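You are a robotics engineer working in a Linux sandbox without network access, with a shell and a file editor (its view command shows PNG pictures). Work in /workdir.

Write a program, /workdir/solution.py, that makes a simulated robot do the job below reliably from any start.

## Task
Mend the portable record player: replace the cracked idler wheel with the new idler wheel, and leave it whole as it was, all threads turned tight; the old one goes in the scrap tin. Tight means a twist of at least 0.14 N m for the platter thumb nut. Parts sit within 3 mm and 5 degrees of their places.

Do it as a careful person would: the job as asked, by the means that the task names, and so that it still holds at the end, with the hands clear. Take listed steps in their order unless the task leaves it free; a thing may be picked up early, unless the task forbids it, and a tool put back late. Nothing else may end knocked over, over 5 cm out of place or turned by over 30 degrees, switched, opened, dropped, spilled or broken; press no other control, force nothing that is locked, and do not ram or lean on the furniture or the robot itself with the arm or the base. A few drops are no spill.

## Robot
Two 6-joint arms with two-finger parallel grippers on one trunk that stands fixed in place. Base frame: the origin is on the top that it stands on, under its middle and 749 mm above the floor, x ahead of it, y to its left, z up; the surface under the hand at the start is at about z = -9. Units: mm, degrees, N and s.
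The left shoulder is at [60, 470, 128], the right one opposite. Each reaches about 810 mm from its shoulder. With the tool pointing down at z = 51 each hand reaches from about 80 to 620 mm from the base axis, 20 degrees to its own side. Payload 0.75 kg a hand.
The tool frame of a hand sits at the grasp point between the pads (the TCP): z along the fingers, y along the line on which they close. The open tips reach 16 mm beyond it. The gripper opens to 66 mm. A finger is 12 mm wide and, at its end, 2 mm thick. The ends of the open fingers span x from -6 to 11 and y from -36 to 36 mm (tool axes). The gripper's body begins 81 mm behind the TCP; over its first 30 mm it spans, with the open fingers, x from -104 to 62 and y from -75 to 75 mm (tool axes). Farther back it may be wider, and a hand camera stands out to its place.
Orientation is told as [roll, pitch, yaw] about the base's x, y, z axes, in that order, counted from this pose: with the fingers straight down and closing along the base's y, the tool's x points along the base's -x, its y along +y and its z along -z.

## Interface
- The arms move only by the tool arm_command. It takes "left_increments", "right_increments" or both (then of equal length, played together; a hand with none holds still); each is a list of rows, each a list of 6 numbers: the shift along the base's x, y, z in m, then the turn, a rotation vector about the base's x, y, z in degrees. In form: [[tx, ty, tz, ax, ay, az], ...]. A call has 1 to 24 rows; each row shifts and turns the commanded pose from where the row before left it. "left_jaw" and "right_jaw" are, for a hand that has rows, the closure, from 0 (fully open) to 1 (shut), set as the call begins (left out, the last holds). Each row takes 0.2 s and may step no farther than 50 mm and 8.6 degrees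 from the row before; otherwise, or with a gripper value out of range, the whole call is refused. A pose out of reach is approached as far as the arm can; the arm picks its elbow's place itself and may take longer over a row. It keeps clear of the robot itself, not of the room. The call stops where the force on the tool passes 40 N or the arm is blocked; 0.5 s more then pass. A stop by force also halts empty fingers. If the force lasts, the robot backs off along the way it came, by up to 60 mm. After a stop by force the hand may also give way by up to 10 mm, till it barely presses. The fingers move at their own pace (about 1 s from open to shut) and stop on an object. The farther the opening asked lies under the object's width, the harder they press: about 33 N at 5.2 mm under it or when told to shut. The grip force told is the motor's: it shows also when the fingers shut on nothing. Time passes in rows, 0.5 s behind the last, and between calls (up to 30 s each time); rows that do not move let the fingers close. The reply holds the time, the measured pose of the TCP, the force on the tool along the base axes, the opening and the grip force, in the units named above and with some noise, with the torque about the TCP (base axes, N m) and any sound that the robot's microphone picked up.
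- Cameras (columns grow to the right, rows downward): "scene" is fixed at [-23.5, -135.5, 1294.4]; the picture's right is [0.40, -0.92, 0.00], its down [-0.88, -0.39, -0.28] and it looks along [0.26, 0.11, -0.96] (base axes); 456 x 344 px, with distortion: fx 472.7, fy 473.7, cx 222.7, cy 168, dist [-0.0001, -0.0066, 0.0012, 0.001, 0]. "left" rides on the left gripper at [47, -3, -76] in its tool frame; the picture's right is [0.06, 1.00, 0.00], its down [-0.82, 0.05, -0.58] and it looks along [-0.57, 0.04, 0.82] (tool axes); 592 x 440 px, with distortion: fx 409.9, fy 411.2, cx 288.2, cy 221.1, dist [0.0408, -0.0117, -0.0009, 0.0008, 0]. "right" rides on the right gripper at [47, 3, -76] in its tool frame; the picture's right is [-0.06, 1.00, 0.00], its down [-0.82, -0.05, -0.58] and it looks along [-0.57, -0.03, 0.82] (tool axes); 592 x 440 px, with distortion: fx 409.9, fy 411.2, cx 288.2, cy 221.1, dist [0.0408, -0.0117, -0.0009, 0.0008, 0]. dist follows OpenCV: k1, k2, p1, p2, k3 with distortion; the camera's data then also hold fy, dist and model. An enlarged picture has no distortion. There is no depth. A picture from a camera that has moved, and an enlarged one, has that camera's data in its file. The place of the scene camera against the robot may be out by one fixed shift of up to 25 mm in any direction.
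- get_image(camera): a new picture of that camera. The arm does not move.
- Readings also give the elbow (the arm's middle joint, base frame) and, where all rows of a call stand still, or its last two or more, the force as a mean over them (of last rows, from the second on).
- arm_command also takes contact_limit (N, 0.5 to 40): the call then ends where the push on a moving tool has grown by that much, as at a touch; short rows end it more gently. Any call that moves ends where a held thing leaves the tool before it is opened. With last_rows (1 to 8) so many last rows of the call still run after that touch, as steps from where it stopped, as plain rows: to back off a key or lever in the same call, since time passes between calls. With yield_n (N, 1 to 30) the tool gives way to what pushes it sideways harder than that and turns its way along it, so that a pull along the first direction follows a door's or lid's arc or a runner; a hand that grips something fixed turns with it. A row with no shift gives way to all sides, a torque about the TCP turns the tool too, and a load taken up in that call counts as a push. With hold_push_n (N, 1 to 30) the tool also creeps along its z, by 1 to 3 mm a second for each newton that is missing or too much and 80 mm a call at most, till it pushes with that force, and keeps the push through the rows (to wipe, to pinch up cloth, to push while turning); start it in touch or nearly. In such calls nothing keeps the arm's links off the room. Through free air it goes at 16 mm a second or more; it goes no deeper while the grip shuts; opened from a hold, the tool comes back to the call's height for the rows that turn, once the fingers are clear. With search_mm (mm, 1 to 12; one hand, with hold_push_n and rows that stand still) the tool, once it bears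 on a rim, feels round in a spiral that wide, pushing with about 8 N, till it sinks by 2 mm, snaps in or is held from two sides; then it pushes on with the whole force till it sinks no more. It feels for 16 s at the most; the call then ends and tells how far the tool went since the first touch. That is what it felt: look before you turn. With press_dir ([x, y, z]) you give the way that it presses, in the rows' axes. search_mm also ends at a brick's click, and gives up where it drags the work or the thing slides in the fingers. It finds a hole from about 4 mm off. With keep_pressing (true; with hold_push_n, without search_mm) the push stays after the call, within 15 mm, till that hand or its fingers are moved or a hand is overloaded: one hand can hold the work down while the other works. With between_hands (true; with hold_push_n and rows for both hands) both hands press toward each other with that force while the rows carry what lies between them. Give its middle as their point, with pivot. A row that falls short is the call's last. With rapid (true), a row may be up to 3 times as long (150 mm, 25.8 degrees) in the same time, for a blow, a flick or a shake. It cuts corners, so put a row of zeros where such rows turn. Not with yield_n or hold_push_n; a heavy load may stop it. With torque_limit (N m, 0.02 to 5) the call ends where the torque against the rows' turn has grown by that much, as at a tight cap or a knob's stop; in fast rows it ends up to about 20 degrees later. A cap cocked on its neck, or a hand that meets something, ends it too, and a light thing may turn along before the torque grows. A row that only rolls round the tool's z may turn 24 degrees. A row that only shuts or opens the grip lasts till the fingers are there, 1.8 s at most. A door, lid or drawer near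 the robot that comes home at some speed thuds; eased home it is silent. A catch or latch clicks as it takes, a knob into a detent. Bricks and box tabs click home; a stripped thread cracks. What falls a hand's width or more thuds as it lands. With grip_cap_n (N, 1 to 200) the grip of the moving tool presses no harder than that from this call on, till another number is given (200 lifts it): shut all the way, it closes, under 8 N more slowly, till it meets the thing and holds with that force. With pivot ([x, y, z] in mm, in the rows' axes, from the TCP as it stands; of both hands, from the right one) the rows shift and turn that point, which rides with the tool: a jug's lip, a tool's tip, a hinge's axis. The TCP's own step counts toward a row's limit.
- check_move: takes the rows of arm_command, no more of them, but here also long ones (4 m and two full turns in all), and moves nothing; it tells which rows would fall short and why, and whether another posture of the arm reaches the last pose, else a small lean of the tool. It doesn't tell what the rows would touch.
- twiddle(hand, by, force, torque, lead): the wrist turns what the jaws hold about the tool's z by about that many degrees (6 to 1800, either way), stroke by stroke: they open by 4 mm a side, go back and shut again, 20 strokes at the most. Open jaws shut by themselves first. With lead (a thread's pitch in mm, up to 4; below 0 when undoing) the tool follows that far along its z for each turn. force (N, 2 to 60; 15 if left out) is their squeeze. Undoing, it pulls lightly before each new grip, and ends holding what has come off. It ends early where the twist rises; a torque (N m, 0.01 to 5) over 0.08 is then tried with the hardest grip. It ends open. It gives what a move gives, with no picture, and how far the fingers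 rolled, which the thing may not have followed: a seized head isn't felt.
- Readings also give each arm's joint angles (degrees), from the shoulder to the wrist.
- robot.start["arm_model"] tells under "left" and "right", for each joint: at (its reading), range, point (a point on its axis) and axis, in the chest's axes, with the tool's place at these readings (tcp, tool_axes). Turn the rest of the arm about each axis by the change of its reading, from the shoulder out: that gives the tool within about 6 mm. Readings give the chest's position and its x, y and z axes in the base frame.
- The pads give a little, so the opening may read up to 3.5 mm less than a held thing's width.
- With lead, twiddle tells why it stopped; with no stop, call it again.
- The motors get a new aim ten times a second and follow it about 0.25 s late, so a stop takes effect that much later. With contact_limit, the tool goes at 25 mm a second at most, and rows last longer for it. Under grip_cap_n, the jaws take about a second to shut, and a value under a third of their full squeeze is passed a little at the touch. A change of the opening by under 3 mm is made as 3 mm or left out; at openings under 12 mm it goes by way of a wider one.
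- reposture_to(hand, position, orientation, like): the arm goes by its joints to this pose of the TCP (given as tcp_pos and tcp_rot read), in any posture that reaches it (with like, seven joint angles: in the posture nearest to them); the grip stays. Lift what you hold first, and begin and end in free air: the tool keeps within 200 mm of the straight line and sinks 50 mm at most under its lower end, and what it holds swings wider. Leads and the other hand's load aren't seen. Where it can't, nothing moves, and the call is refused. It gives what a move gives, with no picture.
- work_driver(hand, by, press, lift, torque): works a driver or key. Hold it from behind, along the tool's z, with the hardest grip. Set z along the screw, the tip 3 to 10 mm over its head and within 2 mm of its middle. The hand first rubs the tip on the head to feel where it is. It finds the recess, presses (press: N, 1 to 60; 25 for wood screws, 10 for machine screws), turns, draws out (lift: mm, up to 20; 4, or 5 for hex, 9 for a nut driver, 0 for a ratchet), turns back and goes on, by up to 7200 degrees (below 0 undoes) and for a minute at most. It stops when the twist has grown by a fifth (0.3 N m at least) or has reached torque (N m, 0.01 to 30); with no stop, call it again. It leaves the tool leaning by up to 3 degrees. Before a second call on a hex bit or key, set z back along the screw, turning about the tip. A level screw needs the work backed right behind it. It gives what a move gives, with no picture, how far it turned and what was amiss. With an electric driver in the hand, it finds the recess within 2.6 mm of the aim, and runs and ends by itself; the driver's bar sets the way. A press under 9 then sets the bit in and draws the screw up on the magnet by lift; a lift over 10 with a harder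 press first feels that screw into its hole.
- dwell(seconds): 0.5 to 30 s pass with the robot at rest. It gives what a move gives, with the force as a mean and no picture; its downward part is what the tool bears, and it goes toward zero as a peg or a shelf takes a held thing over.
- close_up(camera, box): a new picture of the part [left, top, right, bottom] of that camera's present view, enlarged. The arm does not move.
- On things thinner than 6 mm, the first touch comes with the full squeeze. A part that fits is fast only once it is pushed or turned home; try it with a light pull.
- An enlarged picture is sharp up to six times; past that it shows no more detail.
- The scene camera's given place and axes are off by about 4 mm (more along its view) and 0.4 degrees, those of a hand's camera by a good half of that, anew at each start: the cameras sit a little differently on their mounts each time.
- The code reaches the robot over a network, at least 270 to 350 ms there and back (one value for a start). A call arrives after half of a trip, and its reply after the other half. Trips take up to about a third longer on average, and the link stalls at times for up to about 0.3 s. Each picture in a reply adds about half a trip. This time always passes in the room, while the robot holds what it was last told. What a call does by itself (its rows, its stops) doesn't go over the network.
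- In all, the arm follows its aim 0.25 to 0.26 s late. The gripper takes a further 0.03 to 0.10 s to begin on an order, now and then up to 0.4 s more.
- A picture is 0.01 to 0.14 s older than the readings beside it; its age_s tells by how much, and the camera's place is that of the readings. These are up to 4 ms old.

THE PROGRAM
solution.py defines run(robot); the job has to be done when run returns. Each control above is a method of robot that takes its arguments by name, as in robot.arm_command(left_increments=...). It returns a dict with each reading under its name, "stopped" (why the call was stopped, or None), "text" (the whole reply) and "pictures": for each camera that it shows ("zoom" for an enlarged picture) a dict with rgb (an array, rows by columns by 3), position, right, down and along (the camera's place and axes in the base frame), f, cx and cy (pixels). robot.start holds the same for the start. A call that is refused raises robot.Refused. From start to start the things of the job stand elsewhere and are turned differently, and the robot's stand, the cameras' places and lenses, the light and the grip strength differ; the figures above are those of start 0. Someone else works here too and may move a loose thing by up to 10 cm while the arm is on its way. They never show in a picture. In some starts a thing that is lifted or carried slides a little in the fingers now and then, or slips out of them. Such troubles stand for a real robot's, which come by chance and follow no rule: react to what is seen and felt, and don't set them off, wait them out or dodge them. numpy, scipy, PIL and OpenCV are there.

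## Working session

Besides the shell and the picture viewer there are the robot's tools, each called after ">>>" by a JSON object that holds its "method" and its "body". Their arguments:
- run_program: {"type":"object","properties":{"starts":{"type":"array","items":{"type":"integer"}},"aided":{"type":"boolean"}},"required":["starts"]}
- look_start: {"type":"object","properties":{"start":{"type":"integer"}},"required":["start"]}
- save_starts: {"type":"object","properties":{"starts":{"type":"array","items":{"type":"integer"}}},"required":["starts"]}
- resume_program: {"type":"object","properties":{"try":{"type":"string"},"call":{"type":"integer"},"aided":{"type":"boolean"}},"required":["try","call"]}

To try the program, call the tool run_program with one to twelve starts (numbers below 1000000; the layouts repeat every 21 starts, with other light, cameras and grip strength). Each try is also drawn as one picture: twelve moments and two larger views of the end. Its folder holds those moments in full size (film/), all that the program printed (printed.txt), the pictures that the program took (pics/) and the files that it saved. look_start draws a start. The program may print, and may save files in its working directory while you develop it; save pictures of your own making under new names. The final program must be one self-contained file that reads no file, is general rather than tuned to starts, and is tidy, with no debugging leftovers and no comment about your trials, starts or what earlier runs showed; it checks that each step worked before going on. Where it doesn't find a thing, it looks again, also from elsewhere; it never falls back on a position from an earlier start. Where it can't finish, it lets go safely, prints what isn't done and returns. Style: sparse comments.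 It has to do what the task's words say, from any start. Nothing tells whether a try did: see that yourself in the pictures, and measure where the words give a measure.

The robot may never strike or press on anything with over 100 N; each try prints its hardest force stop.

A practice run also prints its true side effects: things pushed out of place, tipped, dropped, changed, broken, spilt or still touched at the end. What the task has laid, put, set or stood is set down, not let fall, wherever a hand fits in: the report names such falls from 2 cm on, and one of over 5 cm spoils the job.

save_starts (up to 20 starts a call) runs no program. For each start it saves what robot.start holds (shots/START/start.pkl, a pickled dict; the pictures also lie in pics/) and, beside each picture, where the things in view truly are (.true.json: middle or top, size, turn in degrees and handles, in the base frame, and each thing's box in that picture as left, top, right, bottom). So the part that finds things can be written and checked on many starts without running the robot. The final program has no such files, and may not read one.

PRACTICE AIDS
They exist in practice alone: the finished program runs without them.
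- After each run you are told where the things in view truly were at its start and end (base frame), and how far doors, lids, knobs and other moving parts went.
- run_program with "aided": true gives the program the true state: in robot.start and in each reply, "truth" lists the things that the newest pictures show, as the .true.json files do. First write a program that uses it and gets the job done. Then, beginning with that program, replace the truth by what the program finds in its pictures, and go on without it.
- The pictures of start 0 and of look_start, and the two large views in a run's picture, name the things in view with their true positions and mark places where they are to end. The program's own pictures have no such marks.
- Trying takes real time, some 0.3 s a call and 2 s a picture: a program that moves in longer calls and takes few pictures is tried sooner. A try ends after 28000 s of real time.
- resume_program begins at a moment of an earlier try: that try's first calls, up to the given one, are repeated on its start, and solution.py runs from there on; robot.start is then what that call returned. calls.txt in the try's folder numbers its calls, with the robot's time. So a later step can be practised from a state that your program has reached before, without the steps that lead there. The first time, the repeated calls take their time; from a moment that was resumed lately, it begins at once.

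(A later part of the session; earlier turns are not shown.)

```bash
cd /workdir && ls && wc -l src/*.py dev/*.py && cat src/10_geom.py src/20_vision.py
```

```text
dev
pics
runs
shots
solution.py
src
start0
   75 src/10_geom.py
  189 src/20_vision.py
  247 src/30_arm.py
  170 src/40_scene.py
  107 src/50_hands.py
   32 dev/a1.py
   22 dev/a2.py
   21 dev/a3.py
   25 dev/a4.py
   13 dev/a5.py
   37 dev/a6.py
   13 dev/a7.py
   26 dev/a8.py
   95 dev/arm.py
   14 dev/b1.py
   14 dev/b2.py
    9 dev/b3.py
   17 dev/b4.py
   13 dev/b5.py
   74 dev/base.py
   19 dev/e1.py
   31 dev/e2.py
   18 dev/e3.py
   27 dev/e4.py
   28 dev/e5.py
   26 dev/h.py
   23 dev/meas.py
   20 dev/mont.py
   50 dev/tools.py
    9 dev/tr.py
   54 dev/vis.py
   19 dev/x1.py
   31 dev/x2.py
   34 dev/x3.py
   39 dev/x4.py
   27 dev/x5.py
   15 dev/x6.py
 1683 total
"""Replaces the idler wheel of the portable record player.

Lengths are in mm. Poses are 4x4 matrices in the base frame, corrected by a calibration
that both hand cameras make on the platter's rings. A part's origin is the middle of its foot.
"""
import cv2
import numpy as np
from scipy.ndimage import gaussian_filter1d
from scipy.optimize import least_squares
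from scipy.spatial.transform import Rotation

UP = np.array([0.0, 0.0, 1.0])
DOWN = np.diag([-1.0, 1.0, -1.0])
OPEN = 66.0
TIP = 16.0


class Trouble(Exception):
    """A step did not work out."""


class Stopped(Trouble):
    """The robot cut a move short."""


# ---------------------------------------------------------------- geometry

def turn(vector):
    return cv2.Rodrigues(np.asarray(vector, float))[0]


def turn_of(R):
    return Rotation.from_matrix(R).as_rotvec()


def pose(p=(0, 0, 0), R=np.eye(3)):
    T = np.eye(4)
    T[:3, :3], T[:3, 3] = R, p
    return T


def inverse(T):
    return pose(-T[:3, :3].T @ T[:3, 3], T[:3, :3].T)


def apply(T, points):
    return np.asarray(points) @ T[:3, :3].T + T[:3, 3]


def shifted(T, shift):
    return pose(T[:3, 3] + shift, T[:3, :3])


def unit(v):
    v = np.asarray(v, float)
    return v / np.maximum(np.linalg.norm(v, axis=-1, keepdims=True), 1e-9)


def apart(a, b):
    return float(np.hypot(a[0] - b[0], a[1] - b[1]))


def tilt(T):
    return float(np.degrees(np.arccos(np.clip(T[2, 2], -1, 1))))


def aim(yaw, lean=0.0):
    """Tool axes with the fingers down, leaning toward the heading yaw."""
    return Rotation.from_euler("yz", [-lean, yaw], degrees=True).as_matrix() @ DOWN


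def grid(*axes):
    return np.stack(np.meshgrid(*axes), -1).reshape(-1, len(axes)).astype(float)


# ---------------------------------------------------------------- pictures

GREY, GOLD, YELLOW, BLUE = range(4)
LAYERS = np.float32([[0.33, 0.33, 0.33], [0.5, 0.5, -1.3], [0.5, 0.5, -0.6], [0, 0, 1]])


class View:
    """A picture with its lens and the camera's pose."""

    def __init__(self, picture, gain=1.0):
        self.rgb = (np.asarray(picture["rgb"]) * gain).astype(np.float32)
        self.layers = self.rgb @ LAYERS.T
        self.free = np.ones(self.rgb.shape[:2], np.float32)
        self.f = np.array([picture["f"], picture.get("fy", picture["f"])])
        self.c = np.array([picture["cx"], picture["cy"]])
        self.dist = np.array(picture.get("dist", np.zeros(5)), float)
        axes = np.array([picture["right"], picture["down"], picture["along"]]).T
        self.T = pose(picture["position"], Rotation.from_matrix(axes).as_matrix())

    def pixels(self, points):
        P = apply(inverse(self.T), points)
        depth = np.maximum(P[..., 2], 1.0)
        x, y = P[..., 0] / depth, P[..., 1] / depth
        k1, k2, p1, p2, k3 = self.dist
        r = np.minimum(x * x + y * y, 1.5)
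        g = 1 + r * (k1 + r * (k2 + r * k3)) + np.clip(2 * (p1 * y + p2 * x), -0.1, 0.1)
        return np.stack([x * g + p2 * r, y * g + p1 * r], -1) * self.f + self.c

    def on_level(self, uv, z):
        K = np.array([[self.f[0], 0, self.c[0]], [0, self.f[1], self.c[1]], [0, 0, 1]])
        n = cv2.undistortPoints(np.asarray(uv, float).reshape(-1, 1, 2), K, self.dist)[:, 0]
        rays = np.c_[n, np.ones(len(n))] @ self.T[:3, :3].T
        return self.T[:3, 3] + rays * (z - self.T[2, 3]) / np.minimum(rays[:, 2:], -0.05)

    def scale(self, point):
        return self.f[0] / max(apply(inverse(self.T), point)[2], 30.0)

    def read(self, image, points):
        return sample(image, self.pixels(points))

    def sees(self, points):
        return self.read(self.free, points) > 0.99

    def hide(self, corners):
        hull = cv2.convexHull(np.clip(self.pixels(corners), -2e4, 2e4).astype(np.int32))
        cv2.fillConvexPoly(self.free, hull, 0)


def sample(image, uv):
    flat = uv.reshape(-1, 2).astype(np.float32)
    rows = np.resize(flat, (len(flat) // 1024 + 1, 1024, 2))
    values = cv2.remap(image, rows, None, cv2.INTER_LINEAR).reshape(-1, *image.shape[2:])
    return values[:len(flat)].reshape(uv.shape[:-1] + image.shape[2:])


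def ring(radius, z=0.0, count=48):
    a = np.arange(count) * 2 * np.pi / count
    return np.c_[radius * np.cos(a), radius * np.sin(a), np.full(count, z)]


def edge_rows(points, outward, along, layer, sign):
    """Edge samples; sign tells whether the layer grows (+1) or falls (-1) outward."""
    return np.hstack([np.broadcast_to(c, (len(points), np.shape(c)[-1]))
                      for c in (points, outward, along, [layer, sign])])


class Turned:
    """The visible edges of a turned part."""

    def __init__(self, circles, walls=(), solids=()):
        self.circles, self.walls, self.solids = circles, walls, solids

    def edges(self, eye):
        rows = []
        for radius, z, layer, sign in self.circles:
            out = ring(1.0, count=48 if radius > 8 else 20)
            rows.append(edge_rows(out * radius + UP * z, out, np.cross(UP, out), layer, sign))
        for radius, low, high, layer, sign in self.walls:
            out = ring(1.0, count=48 if radius > 8 else 20)
            levels = np.where(out @ eye > radius, low, high)
            rows.append(edge_rows(out * radius + np.outer(levels, UP), out, np.cross(UP, out), layer, sign))
            off_axis = np.hypot(eye[0], eye[1])
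            for side in (-1, 1) if off_axis > 1.5 * radius else ():
                a = np.arctan2(eye[1], eye[0]) + side * np.arccos(radius / off_axis)
                out = np.array([np.cos(a), np.sin(a), 0])
                line = out * radius + np.outer(np.arange(low + 1, high, 2.0), UP)
                rows.append(edge_rows(line, out, UP, layer, sign))
        rows = np.vstack(rows)
        for radius, low, high in self.solids:
            P, ray = rows[:, :3], eye - rows[:, :3]
            enter, leave = np.sort((np.array([[low + 0.1], [high - 0.1]]) - P[:, 2]) / ray[:, 2], 0)
            nearest = -np.sum(P[:, :2] * ray[:, :2], 1) / (np.sum(ray[:, :2] ** 2, 1) + 1e-9)
            t = np.clip(nearest, np.maximum(enter, 0), leave)
            inside = np.hypot(*(P + t[:, None] * ray)[:, :2].T) < radius - 0.03
            rows = rows[~(inside & (leave > 0))]
        return rows


def contrast(view, shape, T, shifts, width):
    """How well the shape's edges show in the picture at each of the shifted places."""
    E = shape.edges(apply(inverse(T), view.T[:3, 3]))
    E = E[np.linspace(0, len(E) - 1, min(len(E), 70)).astype(int)]
    outer, inner = (view.pixels(apply(T, E[:, :3] + side * width * E[:, 3:6]) + shifts[:, None])
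                    for side in (1, -1))
    step = sample(view.layers, outer) - sample(view.layers, inner)
    step = step[:, np.arange(len(E)), E[:, 9].astype(int)] * E[:, 10]
    return (np.tanh(step / 25) * sample(view.free, outer) * sample(view.free, inner)).mean(1)


def edge_offsets(view, uv, normal, E, span):
    t = np.arange(-span - 3, span + 3.01, 0.5)
    line = uv[:, None] + normal[:, None] * t[:, None]
    i = np.arange(len(E))
    profile = sample(view.layers, line)[i, :, E[:, 9].astype(int)] * E[:, 10:11]
    slope = gaussian_filter1d(profile, 1.6, axis=1, order=1) * 2
    k = np.argmax(slope[:, 5:-5], 1) + 5
    a, b, c = slope[i, k - 1], slope[i, k], slope[i, k + 1]
    seen = sample(view.free, line[:, [2, len(t) // 2, -3]]).min(1) > 0.99
    found = seen & (b >= a) & (b >= c) & (b > 2.0)
    return t[k] + found * 0.25 * (a - c) / np.minimum(a - 2 * b + c, -1e-6), found, seen


def fit(view, shape, T, search=4.0, height=0.02, slant=0.02):
    """Fits a shape's pose to a picture, and gives the share of its edges that agree.

    search, height and slant tell how far it may be off sideways, in height and in degrees.
    """
    start = T
    pitch = max(0.8, 1.2 / view.scale(T[:3, 3]))
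    if search:
        span = np.arange(-search, search + 0.01, pitch)
        sight = unit(view.T[:3, 3] - T[:3, 3])
        depths = np.linspace(-height, height, 2 * int(min(height / 2.5, 5)) + 1) * (height >= 2.5)
        shifts = grid(span, span, depths) @ np.array([[1, 0, 0], [0, 1, 0], sight])
        T = shifted(T, shifts[np.argmax(contrast(view, shape, T, shifts, 1.2 * pitch))])
    scale = view.scale(T[:3, 3])
    share = 0.0
    for span in (2.0, 1.5, 1.0, 0.6, 0.4):
        span = max(span * scale, 1.5 + span)
        E = shape.edges(apply(inverse(T), view.T[:3, 3]))
        uv, out, ahead = (view.pixels(apply(T, E[:, :3] + 0.1 * d)) for d in (0, E[:, 3:6], E[:, 6:9]))
        normal = unit(ahead - uv)[:, ::-1] * [1, -1]
        normal *= np.sign(np.sum((out - uv) * normal, 1))[:, None]
        offset, found, seen = edge_offsets(view, uv, normal, E, span)
        if found.sum() < 10:
            return T, 0.0

        def moved(x):
            return pose(T[:3, 3] + x[:3], T[:3, :3] @ turn([x[3] / 50, x[4] / 50, 0]))

        def misfit(x):
            U = moved(x)
            gap = np.sum((view.pixels(apply(U, E[:, :3])) - uv) * normal, 1) - offset
            return gap + x[5] * E[:, 10]

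        x = np.zeros(6)
        for _ in range(3):
            weight = found / np.sqrt(1 + (misfit(x) / (0.25 * span)) ** 2)

            def residual(y):
                U = moved(y)
                return np.r_[misfit(y) * weight / 1.5, (U[2, 3] - start[2, 3]) / height,
                             np.degrees(U[:3, 2] - start[:3, 2]) / slant, y[5] / 0.3, y[:2] / 20]

            r = residual(x)
            J = np.array([(residual(x + 0.01 * e) - r) / 0.01 for e in np.eye(6)]).T
            x -= np.linalg.lstsq(J, r, rcond=None)[0]
        agree = found & (np.abs(misfit(x)) < max(0.7, 0.2 * scale))
        share = agree.sum() / max(seen.sum(), 0.45 * len(E))
        T = moved(x)
    return T, share



def scan(view, shape, places, count=4):
    """The few of the places where the shape shows best."""
    places = places[view.sees(places)]
    score = np.zeros(len(places))
    tiles = (places // 70) @ [1, 100, 10000]
    for tile in np.unique(tiles):
        chosen = tiles == tile
        middle = places[chosen].mean(0)
        score[chosen] = contrast(view, shape, pose(middle), places[chosen] - middle, 2.5)
    best = []
    while len(best) < count and np.any(score > 0.15):
        best.append(places[np.argmax(score)])
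        score[np.linalg.norm(places - best[-1], axis=1) < 15] = 0
    return best
```

```bash
cd /workdir && cat src/30_arm.py
```

```text
# ---------------------------------------------------------------- arms

JOINTS = [0, 1, 3, 4, 5, 6]
REACH = 598.0


def finger(side, opening, lengths, margin=0.0):
    """Corners of a finger in the tool frame, at the given distances from its tip."""
    return np.array([[x, side * (opening / 2 + y), TIP - length] for length in lengths
                     for x in (-2.3 - 0.166 * length - margin, 7.5 + 0.25 * length + margin)
                     for y in (-margin / 2, 1.2 + 0.29 * length + margin)])


def hand(opening):
    """Points on the fingers, the gripper's body and the camera, in the tool frame."""
    return np.vstack([finger(side, opening, [0, 5, 12, 22, 35, 50, 70, 95]) for side in (-1, 1)]
                     + [grid(np.linspace(-104, 62, 9), np.linspace(-75, 75, 9), [-81]),
                        grid([35, 55, 75], [-25, 0, 25], [-62])])


class Fingertips:
    """The outline of the fingertips as the hand's camera sees it."""

    def __init__(self, opening):
        rows = []
        for side in (-1, 1):
            corners = finger(side, opening, np.arange(22)).reshape(-1, 4, 3)
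            far, near, end = corners[2:, 0], corners[2:, 3], np.linspace(corners[0, 0], corners[0, 2], 10)[1:-1]
            for line, outward in ((far, [0, -side, 0]), (near, [1, 0, 0]), (end, [0, -side, 0])):
                rows.append(edge_rows(line, outward, unit(line[1] - line[0]), GREY, 1))
        self.rows = np.vstack(rows)

    def edges(self, _eye):
        return self.rows


class Arm:
    """One arm. Its joints are soft, so each is commanded ahead by its friction band."""

    def __init__(self, robot, side):
        self.robot, self.side, self.reply = robot, side, robot.start
        model = robot.start["arm_model"][side]
        chest = np.round(robot.start["chest position"])
        self.zero = np.radians(model["at"])[JOINTS]
        self.points = np.array(model["point"])[JOINTS] + chest
        self.axes = unit(np.array(model["axis"])[JOINTS])
        self.tool = pose(model["tcp"] + chest, Rotation.from_matrix(np.transpose(model["tool_axes"])).as_matrix())
        self.shoulder = self.points[1]
        self.wrist = apply(inverse(self.tool), self.points[4])
        self.home = pose(self.shoulder * [1, 0.9, 1] + [280, 0, 70], DOWN)
        self.given_mount = inverse(self.tool) @ View(robot.start["pictures"][side]).T
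        self.mount, self.offset, self.gain = self.given_mount, np.zeros(6), 1.0
        self.q, self.load = self.zero, 0.0
        self.anchor()

    def reading(self, name):
        return self.reply[f"{self.side}_{name}"]

    @property
    def pose(self):
        return self.forward(self.q + self.offset)[0]

    @property
    def tcp(self):
        return self.pose[:3, 3]

    def bearing(self, point):
        return np.degrees(np.arctan2(*(point[:2] - self.shoulder[:2])[::-1]))

    def stretch(self, T):
        return np.linalg.norm(apply(T, self.wrist) - self.shoulder)

    def within_reach(self, T, pivot, reach=REACH):
        """The pose, leant about the pivot as far as is needed to reach it."""
        R = turn(unit(np.cross(UP, self.shoulder - pivot)) * np.radians(0.5))
        for _ in range(90):
            if self.stretch(T) > reach:
                T = pose(pivot - R @ pivot, R) @ T
        return T

    def forward(self, q):
        T, axes, points = np.eye(4), [], []
        for axis, point, angle in zip(self.axes, self.points, q - self.zero):
            axes.append(T[:3, :3] @ axis)
            points.append(apply(T, point))
            R = turn(axis * angle)
            T = T @ pose(point - R @ point, R)
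        T = T @ self.tool
        return T, np.hstack([np.cross(axes, T[:3, 3] - np.array(points)), np.array(axes) * 300]).T

    def solve(self, goal, q):
        for _ in range(60):
            T, J = self.forward(q)
            error = np.r_[goal[:3, 3] - T[:3, 3], turn_of(goal[:3, :3] @ T[:3, :3].T) * 300]
            if np.abs(error).max() < 0.002:
                break
            step = np.linalg.solve(J.T @ J + 4 * np.eye(6), J.T @ error)
            q = q + step * min(1.0, 0.4 / np.abs(step).max())
        return q

    def joints_for(self, goal, near=None):
        """Joint readings that put the tool at the goal."""
        if self.stretch(goal) > REACH + 4:
            raise Trouble(f"the {self.side} hand cannot reach there")
        if near is None:
            bearing = np.radians(self.bearing(apply(goal, self.wrist)))
            roll = (np.arctan2(-goal[0, 1], goal[1, 1]) - bearing + np.pi) % (2 * np.pi) - np.pi
            near = np.array([bearing * self.axes[0, 2], 0.4, 1.1, 0, 1.5, roll * self.axes[5, 2]])
        return self.solve(goal, near + self.offset) - self.offset

    def way_to(self, goal, step):
        """Joint readings along the straight line to the goal."""
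        start, end = self.pose, self.joints_for(goal)
        count = int(max(np.linalg.norm(goal[:3, 3] - start[:3, 3]) / step, np.abs(end - self.q)[3:].sum() / 0.2))
        while True:
            count += 1 + count // 4
            parts = np.linspace(0, 1, count + 1)
            turns = [self.forward(self.q + self.offset + part * (end - self.q))[0][:3, :3] for part in parts]
            if max(np.linalg.norm(turn_of(A @ B.T)) for A, B in zip(turns, turns[1:])) < 0.11:
                break
        way = [self.q]
        for part, R in zip(parts[1:], turns[1:]):
            way.append(self.joints_for(pose(start[:3, 3] + part * (goal - start)[:3, 3], R), way[-1]))
        return way[1:]

    def band(self, q):
        """How far a command must lie below or above each joint before it moves."""
        sag = 0.65 + apart(self.forward(q)[0][:3, 3], self.shoulder) * 0.0037 * (1 + self.load)
        return np.radians([[-0.17, -sag, -0.65, -0.2, -0.3, -0.25], [0.17, -0.25, 0.15, 0.2, 0.3, 0.25]])

    def note(self, reply):
        self.reply = reply
        R = Rotation.from_euler("xyz", self.reading("tcp_rot"), degrees=True).as_matrix() @ DOWN
        self.q = self.solve(pose(self.reading("tcp_pos"), R), np.radians(self.reading("joint angles"))[JOINTS])

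    def anchor(self):
        """Makes the commanded pose known, as it is not at first or after a stop."""
        self.command = self.q + self.band(self.q).mean(0)
        T = self.forward(self.command)[0]
        angles = Rotation.from_matrix(T[:3, :3] @ DOWN).as_euler("xyz", degrees=True)
        try:
            self.note(self.robot.reposture_to(
                hand=self.side, position=T[:3, 3].tolist(), orientation=angles.tolist(),
                like=np.insert(np.degrees(self.command), 2, 0).tolist()))
        except self.robot.Refused:
            self.command = self.q

    def send(self, commands, **options):
        """Plays joint commands as rows."""
        poses = [self.forward(q)[0] for q in [self.command, *commands]]
        rows = [np.r_[(B - A)[:3, 3] / 1000, np.degrees(turn_of(B[:3, :3] @ A[:3, :3].T))].tolist()
                for A, B in zip(poses, poses[1:])]
        for first in range(0, len(rows), 24):
            options[f"{self.side}_increments"] = rows[first:first + 24]
            self.note(self.robot.arm_command(**options))
            why = self.reply["stopped"] or "out of reach" in self.reply["text"] and "out of reach"
            if why:
                self.anchor()
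                raise Stopped(f"the {self.side} hand was stopped: {why}")
        self.command = commands[-1]

    def jaws(self, width, force=200):
        self.send([self.command] * 4, **{f"{self.side}_jaw": 1 - width / OPEN, "grip_cap_n": force})
        return self.reading("opening")

    def move(self, goal, step=35.0):
        commands, last, lead = [], self.q, self.command - self.q
        for q in self.way_to(self.within_reach(goal, goal[:3, 3]), step):
            low, high = self.band(q)
            moving = np.abs(q - last) > np.radians(0.04)
            wanted = np.where(moving, np.where(q > last, high, low), lead)
            if np.abs(wanted - lead).sum() > np.radians(1.8):
                commands.append(last + lead + 0.85 * (wanted - lead))
            last, lead = np.where(moving, q, last), wanted
            commands.append(last + lead)
        self.send(commands)

    def rise(self, height):
        self.move(shifted(self.pose, UP * height), step=8.0)

    def creep(self, point):
        """One small step toward a point."""
        shift = (point - self.tcp) * [0.7, 0.7, 1.0]
        J = self.forward(self.q + self.offset)[1]
        change = np.linalg.solve(J.T @ J + 25 * np.eye(6), J.T @ np.r_[shift, 0, 0, 0])
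        self.send(np.linspace(self.command, self.command + change, int(np.linalg.norm(shift) / 4) + 2)[1:])

    def settle(self, point, tolerance):
        for _ in range(7):
            if apart(self.tcp, point) < tolerance and self.tcp[2] < point[2] + 1.5:
                break
            self.creep(np.r_[point[:2], min(point[2], self.tcp[2])])

    def lower(self, point, step=2.0):
        """Goes down to the point or till the tool bears on something; gives the height left."""
        free = np.clip(self.reading("ft_force")[2], 4.5, 8.0)
        for _ in range(40):
            left = self.tcp[2] - point[2]
            if left < 0.7:
                break
            self.creep(point + UP * max(left - step, -0.3))
            if self.tcp[2] - point[2] > left - step / 2 and self.reading("ft_force")[2] > free + 4:
                break
        return self.tcp[2] - point[2]

    def relax(self):
        self.send([self.q + self.band(self.q).mean(0)])

    def roll_to(self, angle, step=20.0, **options):
        """Rolls the wrist to an angle in degrees, counted anticlockwise from above."""
        end = np.r_[self.command[:5], np.radians(angle) * np.sign(self.axes[5, 2])]
        count = int(np.degrees(abs(end[5] - self.command[5])) / step) + 1
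        self.send(np.linspace(self.command, end, count + 1)[1:], **options)

    def look(self):
        view = View(self.robot.get_image(camera=self.side)["pictures"][self.side], self.gain)
        self.q = self.solve(view.T @ inverse(self.given_mount), self.q)
        view.T = self.pose @ self.mount
        for side in (-1, 1):
            view.hide(apply(self.pose, finger(side, self.reading("opening"), [-1.0, 62], 1.2)))
        return view


def calibrate(sightings, tips, centre):
    """Fits joint offsets and camera mounts so that all sightings of the level platter agree."""
    arms = list(sightings)

    def mount(arm, p):
        return arm.given_mount @ pose(p[6:9], turn(np.radians(p[9:])))

    def residual(x):
        rows = [x[:3] / 40]
        for arm, p in zip(arms, x[3:].reshape(-1, 12)):
            for q, seen in sightings[arm]:
                T = arm.forward(q + np.radians(p[:6]))[0] @ mount(arm, p) @ seen
                rows += [(T[:3, 3] - centre - x[:3]) / 0.3, np.degrees(T[:2, 2]) / 0.07]
            if arm in tips:
                rows.append((apply(mount(arm, p), tips[arm]) - [0, 0, TIP]) / 0.3)
            rows.append(p / [1.2, 0.5, 0.5, 2.5, 2.5, 2, 1.5, 1.5, 2.5, 0.2, 0.2, 0.2])
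        return np.concatenate(rows)

    x = least_squares(residual, np.zeros(3 + 12 * len(arms)), max_nfev=8).x
    for arm, p in zip(arms, x[3:].reshape(-1, 12)):
        arm.offset, arm.mount = np.radians(p[:6]), mount(arm, p)
    return centre + x[:3]
```

```bash
cd /workdir && cat src/40_scene.py src/50_hands.py dev/tools.py dev/x6.py dev/h.py dev/mk.sh; ls src
```

```text
# ---------------------------------------------------------------- the things

# Heights above the board, and places in the player's frame, whose origin is under the spindle.
TIN_FLOOR, TIN_RIM, DECK, SEAT, NUT_SEAT, THREAD_START, SPINDLE_TOP = 4, 22, 65, 68, 99, 105, 108
CASE = np.array([[-105, -123], [175, 107]])
TONEARM = np.array([[112, -105], [160, 108]])
TIN = np.array([[-55, -42.5], [55, 42.5]])
POST = np.array([-29.8, -46.3, SEAT])
CAPSTAN = np.array([-45.0, -26.6, DECK])

PLATTER_SHAPE = Turned([(inner + wider, 16.5, GREY, sign) for inner in (27, 41, 55, 67)
                        for wider, sign in ((0, -1), (9, 1))], solids=[(19, 16, 30)])
NUT_SHAPE = Turned([], [(12.75, 1.0, 13.1, GOLD, -1)])
WHEEL_SHAPE = Turned([(13.35, 7.8, YELLOW, -1)], [(20.05, 0.5, 7.6, BLUE, 1)])
COLLAR_SHAPE = Turned([], [(8.65, 0.3, 13.7, GOLD, -1)], [(4, 14, 43)])
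CAPSTAN_SHAPE = Turned([], [(3.85, 0.3, 11.3, GOLD, -1)])


class Part:
    """A loose part: width is the opening that holds it, pinch the fingertips' height on it."""

    def __init__(self, name, shape, radius, height, width, pinch, load=0.0):
        self.name, self.shape, self.radius, self.height = name, shape, radius, height
        self.width, self.pinch, self.load = width, pinch, load
        self.T = None

    @property
    def place(self):
        return self.T[:3, 3]

    def outline(self):
        return np.vstack([ring(self.radius * share, count=24) for share in (0.2, 0.4, 0.6, 0.8, 1.0)])


def within(box, points, margin=0.0):
    return np.all((points[..., :2] > box[0] - margin) & (points[..., :2] < box[1] + margin), -1)


def near(points, place, radius):
    return np.linalg.norm(points[..., :2] - place[:2], axis=-1) < radius


class Scene:
    """Where the things were last seen."""

    def __init__(self):
        self.player = self.tin = None
        self.platter = Part("platter", PLATTER_SHAPE, 80, 16.5, 37.3, 19.0, load=0.3)
        self.nut = Part("thumb nut", NUT_SHAPE, 13, 14, 25.0, 2.5)
        self.old = Part("cracked wheel", WHEEL_SHAPE, 20, 8, 38.6, 0.0)
        self.new = Part("new wheel", WHEEL_SHAPE, 20, 8, 38.6, 0.0)
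        self.parts = [self.platter, self.nut, self.old, self.new]

    @property
    def level(self):
        return self.player[2, 3]

    def on_spindle(self, height):
        return apply(self.player, UP * height)

    def ground(self, points, part=None):
        """The points, brought to the height of the surface that the part would lie on."""
        z = self.level + DECK * within(CASE, apply(inverse(self.player), points))
        if self.tin is not None:
            z = z + TIN_FLOOR * within(TIN, apply(inverse(self.tin), points))
        if part is not self.platter:
            z = np.where(near(points, self.platter.place, 80), self.platter.place[2] + self.platter.height, z)
        return np.concatenate([points[..., :2], np.asarray(z)[..., None]], -1)

    def heights(self, points, part=None):
        """The top of whatever stands at the points, other than the part."""
        P = apply(inverse(self.player), points)
        tops = [(near(P, UP, 9), SPINDLE_TOP), (near(P, CAPSTAN, 5), SEAT + 10), (near(P, POST, 6), SEAT + 10),
                (within(TONEARM, P), 98)]
        if self.tin is not None:
            P = apply(inverse(self.tin), points)
            tops.append((within(TIN, P, 2) & ~within(TIN, P, -5), TIN_RIM))
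        for other in self.parts:
            if other is not part and other.T is not None:
                top = other.place[2] - self.level + max(other.height, other.pinch + 11)
                tops.append((near(points, other.place, other.width / 2 + 1), top))
        z = self.ground(points, part)[..., 2]
        for inside, top in tops:
            z = np.where(inside, np.maximum(z, self.level + top), z)
        return z

    def clearance(self, points, margin, part=None):
        """How high the lowest of the points is over the things within the margin round it."""
        spread = points[:, None] + np.vstack([ring(margin, count=8), ring(margin / 2, count=4), [0, 0, 0]])
        return np.min(spread[..., 2] - self.heights(spread, part))

    def looks_like(self, part, view, T):
        """Tells the brass parts from each other by their middles and tyres."""
        def colour(radius):
            points = apply(T, ring(radius, part.height))
            return np.median(view.read(view.layers, points[view.sees(points) | ~view.sees(points).any()]), 0)

        if part is self.platter:
            return True
        brass, tyre = colour(9), colour(17)
        middle = view.read(view.layers, apply(T, grid(range(-4, 5), range(-4, 5), [part.height])))[:, YELLOW]
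        plain = np.ptp(np.percentile(middle, [5, 95])) < 0.3 * brass[YELLOW]
        if part is self.nut:
            return plain and brass[GOLD] > 0.5 * brass[GREY]
        brown = tyre[YELLOW] > 0.55 * tyre[GREY]
        return not plain and tyre[YELLOW] < 0.7 * brass[YELLOW] and brown == (part is self.old)

    def spot(self, part, view, anywhere=True):
        """Looks for the part in a picture, first where it was, and notes its pose."""
        def guesses():
            if part.T is not None:
                yield part.T
            if anywhere:
                places = self.ground(grid(np.arange(70, 560, 3), np.arange(-600, 600, 3), [0]), part)
                yield from map(pose, scan(view, part.shape, places))

        for guess in guesses():
            T, share = fit(view, part.shape, guess, 5.0, 8.0, 0.3)
            if share > 0.55 and self.looks_like(part, view, T):
                part.T = T
                return True
        return False

    def spot_tin(self, view):
        xs, ys = np.arange(30, 600, 3), np.arange(-600, 600, 3)
        points = grid(xs, ys, [self.level + TIN_RIM / 2]).reshape(len(ys), len(xs), 3)
        red, _, blue = cv2.split(view.read(view.rgb, points))
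        evidence = np.float32(np.where(blue > 1.3 * red + 8, 1, -1) * view.sees(points))
        patch = grid(range(-90, 91, 3), range(-90, 91, 3), [0]).reshape(61, 61, 3)
        best = 0.0, None
        for yaw in np.radians(np.arange(0, 180, 4)):
            R = turn(UP * yaw)
            depth = np.min(TIN[1] - np.abs(patch @ R)[..., :2], -1)
            kernel = np.float32(np.clip(depth / 8, -1, 1) * (depth > -16))
            score = cv2.filter2D(np.maximum(evidence, 0), -1, kernel, borderType=cv2.BORDER_CONSTANT)
            score += cv2.filter2D(np.minimum(evidence, 0), -1, np.maximum(kernel, 0), borderType=cv2.BORDER_CONSTANT)
            share = score.max() / np.maximum(kernel, 0).sum()
            if share > best[0]:
                best = share, pose(points.reshape(-1, 3)[np.argmax(score)] - UP * TIN_RIM / 2, R)
        if best[0] > 0.3:
            self.tin = best[1]
        return best[0] > 0.3

    def spot_case(self, views, centre):
        """Finds the player's heading by the red rim round its deck."""
        corners = np.array([[CASE[i, 0], CASE[j, 1], DECK] for i, j in ((0, 0), (1, 0), (1, 1), (0, 1), (0, 0))])
        rim = np.vstack([np.linspace(a, b, 30) for a, b in zip(corners, corners[1:])])
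        inward = np.repeat(np.cross(UP, unit(np.diff(corners, axis=0))), 30, 0)
        strips = rim + np.array([-3, -1.5, 0, 1.5, 3, 4.5, 9, 12])[:, None, None] * inward
        poses = [pose(centre - UP * SEAT, turn(UP * yaw)) for yaw in np.radians(np.arange(0, 360, 0.5))]
        points = np.array([apply(T, strips) for T in poses])
        score = 0.0
        for view in views:
            red, green, _ = np.moveaxis(view.read(view.rgb, points), -1, 0)
            redness = np.clip((red - green) / (red + 10) - 0.25, 0, 0.2) * view.sees(points)
            score = score + (redness[:, :6].max(1) - redness[:, 6:].max(1)).sum(1)
        self.player = poses[np.argmax(gaussian_filter1d(score, 2, mode="wrap"))]

    def spot_works(self, view):
        """Places the open player exactly, by the spindle's collar and the capstan."""
        collar, share = fit(view, COLLAR_SHAPE, pose(self.on_spindle(DECK)), 25.0, 0.5)
        moved = shifted(self.player, (collar[:3, 3] - self.player[:3, 3]) * [1, 1, 0])
        capstan, other = fit(view, CAPSTAN_SHAPE, pose(apply(moved, CAPSTAN)), 8.0, 0.3)
        if min(share, other) < 0.55:
            return False
        x, y, _ = (capstan - collar)[:3, 3]
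        self.player = pose(moved[:3, 3], turn(UP * (np.arctan2(y, x) - np.arctan2(CAPSTAN[1], CAPSTAN[0]))))
        return True


# ---------------------------------------------------------------- looking and handling

PINCH = np.array([1.5, 0.0, TIP])


class Worker:
    """Finds, takes and sets down parts with whichever arm suits."""

    def __init__(self, robot):
        self.robot = robot
        self.arms = [Arm(robot, side) for side in ("left", "right")]
        self.scene = Scene()
        self.held = self.hold = None

    def nearest(self, point):
        return min(self.arms, key=lambda arm: apart(arm.shoulder, point))

    def use(self, arm):
        for self.arm in self.arms:
            if self.arm is not arm and apart(self.arm.tcp, self.arm.home[:3, 3]) + abs(self.arm.tcp[2] - self.arm.home[2, 3]) > 40:
                self.travel(self.arm.home)
        self.arm = arm

    def travel(self, goal):
        """Goes to the goal, over whatever stands in the way."""
        arm, scene = self.arm, self.scene
        goal = arm.within_reach(goal, goal[:3, 3])
        body = hand(arm.reading("opening"))
        if self.held:
            body = np.vstack([body, apply(self.hold, self.held.outline())])
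        cruise = -np.inf
        for q in arm.way_to(goal, 15.0) if scene.player is not None else ():
            T = arm.forward(q + arm.offset)[0]
            points = apply(T, body)
            if min(apart(T[:3, 3], goal[:3, 3]), apart(T[:3, 3], arm.tcp)) > 5 or apart(arm.tcp, goal[:3, 3]) < 11:
                room = min(scene.clearance(points, 14.0, self.held), points[:, 2].min() - scene.level - 10)
                if room < 14:
                    cruise = max(cruise, T[2, 3] + 18 - room)
        for T in (arm.pose, goal):
            if T[2, 3] < cruise - 3:
                arm.move(shifted(T, UP * (cruise - T[2, 3])))
        arm.move(goal)

    def look_at(self, point, distance, swing=0.0, lean=0.0, sight=24.0):
        """Takes a picture with the point that far beyond the TCP, sight degrees off the tool's axis."""
        arm = self.arm
        R = aim(arm.bearing(point) + swing, lean)
        eye = arm.mount[:3, 3]
        target = np.array([eye[0] - (distance - eye[2]) * np.tan(np.radians(sight)), 0, distance])
        self.travel(arm.within_reach(pose(point - R @ target, R), point, REACH - 20))
        return arm.look()

    def find_platter(self):
        """Finds the platter roughly, before the arms are calibrated."""
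        places = grid(np.arange(120, 560, 3), np.arange(-500, 500, 3), [SEAT])

        def views():
            for arm in self.arms:
                yield arm.look()
            for x, y in ((350, 50), (350, -150), (350, 250), (250, 0), (450, 0), (350, -350)):
                self.use(self.nearest([x, y]))
                yield self.look_at(np.array([x, y, SEAT]), 170)

        for view in views():
            for place in scan(view, PLATTER_SHAPE, places, 2):
                T, share = fit(view, PLATTER_SHAPE, pose(place), 4.0, 25.0, 6.0)
                if share > 0.45:
                    return T[:3, 3]
        raise Trouble("the record player was not found")

    def survey(self):
        """Calibrates both arms on the platter and places the player."""
        centre = self.find_platter()
        sightings, tips, views = {}, {}, []
        for arm in sorted(self.arms, key=lambda arm: -apart(arm.shoulder, centre)):
            self.use(arm)
            sightings[arm], taken = [], []
            far = apart(arm.shoulder, centre) > 600
            for distance, swing, lean in ((165, 0, 0), (110, 70, 8), (120, 0, 22), (110, -70, 8), (75, 0, 0)):
                view = self.look_at(centre + UP * 16, distance, swing / (1 + far), lean, 28.0)
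                T, share = fit(view, PLATTER_SHAPE, pose(centre), 15.0 if taken else 60.0, 12.0, 6.0)
                if share > 0.45:
                    sightings[arm].append((arm.q, inverse(view.T) @ T))
                    taken.append(view)
                    views.append((arm, arm.q, view))
                    centre = calibrate(sightings, tips, centre)
            if len(taken) < 4:
                raise Trouble("the platter was lost from sight")
            deck = np.vstack([view.read(view.rgb, points)[view.sees(points)] for view, (_, seen) in zip(taken, sightings[arm])
                              for points in [apply(view.T @ seen, ring(95, DECK - SEAT))]])
            arm.gain = arm.gain * np.array([185, 175, 140]) / np.median(deck, 0)
            view = arm.look()
            view.layers, view.T = np.max([each.layers for each in taken], 0), arm.mount
            view.free[:] = 1
            T, share = fit(view, Fingertips(arm.reading("opening")), pose(), 3.0, 4.0)
            if share > 0.6:
                tips[arm] = apply(inverse(arm.mount) @ T, [0, 0, TIP])
        centre = calibrate(sightings, tips, centre)
        for arm, q, view in views:
            view.T = arm.forward(q + arm.offset)[0] @ arm.mount
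        self.scene.platter.T = pose(centre)
        self.scene.spot_case([view for _, _, view in views], centre)
        self.scene.nut.T = pose(self.scene.on_spindle(NUT_SEAT))
        self.sightings, self.tips = sightings, tips


# ---- dev tools
import pickle, builtins, time, traceback
np.set_printoptions(precision=2,suppress=True,linewidth=220)
def dbg(*a): builtins.print(*a,file=open('o.txt','a'))
class Log:
    def __init__(s,robot): s.n=0; s.r=robot; s.start=robot.start; s.Refused=robot.Refused; s.truth={t['name']:t for t in robot.start.get('truth',[])}
    def __getattr__(s,n):
        def f(**k):
            r=getattr(s.r,n)(**k); s.n+=1
            s.truth.update({t['name']:t for t in r.get('truth',[])})
            if r.get('stopped') or 'sound' in r or 'heard' in r['text'] or n in('twiddle',): dbg('  !!',s.n,n,r['stopped'],'|',' / '.join(l for l in r['text'].split('\n') if not l.startswith(('left_','right_','chest','t:')))[:400])
            return r
        return f
def show(s,tag,G=None):
    e='' if G is None else 'err %s %s'%((s.tcp-G[:3,3]).round(1),np.degrees(turn_of(s.pose[:3,:3]@G[:3,:3].T)).round(1))
    dbg(s.robot.n,s.side[0],tag,s.reply['t'],s.tcp.round(1),e,'qe',np.degrees(s.command-s.q),s.reading('ft_force'),s.reading('ft_torque')[2],s.reading('opening'),s.reading('grip_force'))
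def _wrap():
    mv,sd,lk=Arm.move,Arm.send,Arm.look
    def move(s,G,*a,**k):
        s._G=G
        try: return mv(s,G,*a,**k)
        finally: s._G=None
    def send(s,c,**k):
        
        try: sd(s,c,**k)
        finally: show(s,'%d'%len(c),getattr(s,'_G',None))
    def look(s,*a,**k):
        v=lk(s,*a,**k); v.tool=s.pose; v.side=s.side; v.n=s.robot.n; v.opening=s.reading('opening'); v.truth=dict(s.robot.truth)
        d=dict(v.__dict__); d['rgb']=np.clip(d['rgb']/s.gain+.5,0,255).astype(np.uint8); d['gain']=s.gain; d.pop('layers'); d['free']=d['free'].astype(np.uint8); d['q']=s.q
        pickle.dump(d,open('views.pkl','ab')); dbg(s.robot.n,'look',s.side); return v
    Arm.move,Arm.send,Arm.look=move,send,look
_wrap()
import sys,types
def _reg():
    m=types.ModuleType(Arm.__module__); m.__dict__.update(globals()); sys.modules[Arm.__module__]=m
def keep(name,job):
    _reg()
    class P(pickle.Pickler):
        def persistent_id(s,o): return 'robot' if o is job.robot else None
    P(open(name+'.pkl','wb')).dump(job); dbg('KEEP',name,job.robot.n)
def back(robot,path):
    _reg()
    class U(pickle.Unpickler):
        def persistent_load(s,o): return robot
    return U(open('/workdir/runs/'+path+'.pkl','rb')).load()
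_fit=fit
def fit(view,shape,T,*a,**k):
    U,s=_fit(view,shape,T,*a,**k); n=[k for k,v in globals().items() if v is shape]
    dbg('     fit',n[0][:-6] if n else 'tips',U[:3,3].round(1),'d',(U-T)[:3,3].round(1),'tilt %.1f share %.2f'%(tilt(U),s)); return U,s
def run(robot):
    robot=Log(robot); w=Worker(robot); S=w.scene
    w.survey(); keep('s',w)
    tr=lambda n:np.array(robot.truth[n]['centre'])
    yaw=lambda T:np.degrees(np.arctan2(T[1,0],T[0,0]))
    dbg('>> platter',S.platter.place+UP*15-tr('turntable platter'),'yaw',yaw(S.player)-robot.truth['portable record player']['yaw'])
    for a in w.arms: dbg('>>',a.side,np.degrees(a.offset),(a.mount-a.given_mount)[:3,3],a.gain)
    a=w.arm; p=a.tcp; a.move(shifted(a.pose,-UP*8)); a.lower(p-UP*18); a.rise(5); a.creep(a.tcp+UP*2); a.creep(a.tcp+UP*2)
    w.use(w.arms[1]); a=w.arm
    v=w.look_at(np.array([350,-270,S.level]),200)
    for i in range(3):
        ok=S.spot(S.new,v); dbg('>> wheel',ok,ok and S.new.place+UP*4-tr('new idler wheel'))
        ok=S.spot_tin(v); dbg('>> tin',ok,ok and (S.tin[:3,3]+UP*11-tr('scrap tin'),(yaw(S.tin)-robot.truth['scrap tin']['yaw']+90)%180-90))
        if i<2: v=w.look_at(tr('new idler wheel'),(100,50)[i])
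    p=a.tcp; a.move(shifted(a.pose,-UP*8)); a.lower(p-UP*18); a.rise(5); a.creep(a.tcp+UP*2); a.creep(a.tcp+UP*2)
import pickle,glob,os,sys
sys.path.insert(0,'/workdir/dev')
from mont import mont
for f in sorted(glob.glob('/workdir/src/[0-8]*.py')): exec(compile(open(f).read(),f,'exec'))
np.set_printoptions(precision=2,suppress=True,linewidth=200)
def load(d):
    f=open(glob.glob('/workdir/runs/'+d)[0]+'/log.pkl','rb'); o=[]
    while 1:
        try: o.append(pickle.load(f))
        except Exception: return o
def draw(v,items,k=2):
    im=cv2.resize(np.clip(v.rgb*(0.6+0.4*v.free[...,None])+[0,0,40]*(1-v.free[...,None]),0,255).astype(np.uint8)[:,:,::-1],None,fx=k,fy=k,interpolation=cv2.INTER_CUBIC)
    for sh,T in items:
        P=sh if isinstance(sh,np.ndarray) else sh.edges(apply(inverse(T),v.T[:3,3]))[:,:3]
        for p in v.pixels(apply(T,P)): cv2.circle(im,tuple(np.clip(((p+.5)*k-.5)*16,-1e6,1e6).astype(int)),20,(0,255,0),-1,cv2.LINE_AA,4)
    return im
def views(d):
    f=open(sorted(glob.glob('/workdir/runs/'+d))[-1]+'/views.pkl','rb'); o=[]
    while 1:
        try: x=pickle.load(f)
        except Exception: return o
        v=View(dict(rgb=x['rgb'],f=1,cx=0,cy=0,right=[1,0,0],down=[0,1,0],along=[0,0,1],position=[0,0,0]),x['gain'])
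        x.pop('rgb'); v.__dict__.update(x); v.free=v.free.astype(np.float32); o.append(v)
def crop(v,items,p,half,k=4):
    im=draw(v,items,k); u=(v.pixels(np.array(p,float))*k).astype(int); h=int(half*v.scale(np.array(p,float))*k)
    return cv2.getRectSubPix(im,(int(2.69*h),2*h),(float(u[0]),float(u[1])))
cd /workdir; cat src/[0-8]*.py dev/tools.py dev/$1.py > solution.py; python3 -m py_compile solution.py; rm -rf __pycache__
10_geom.py
20_vision.py
30_arm.py
40_scene.py
50_hands.py
```

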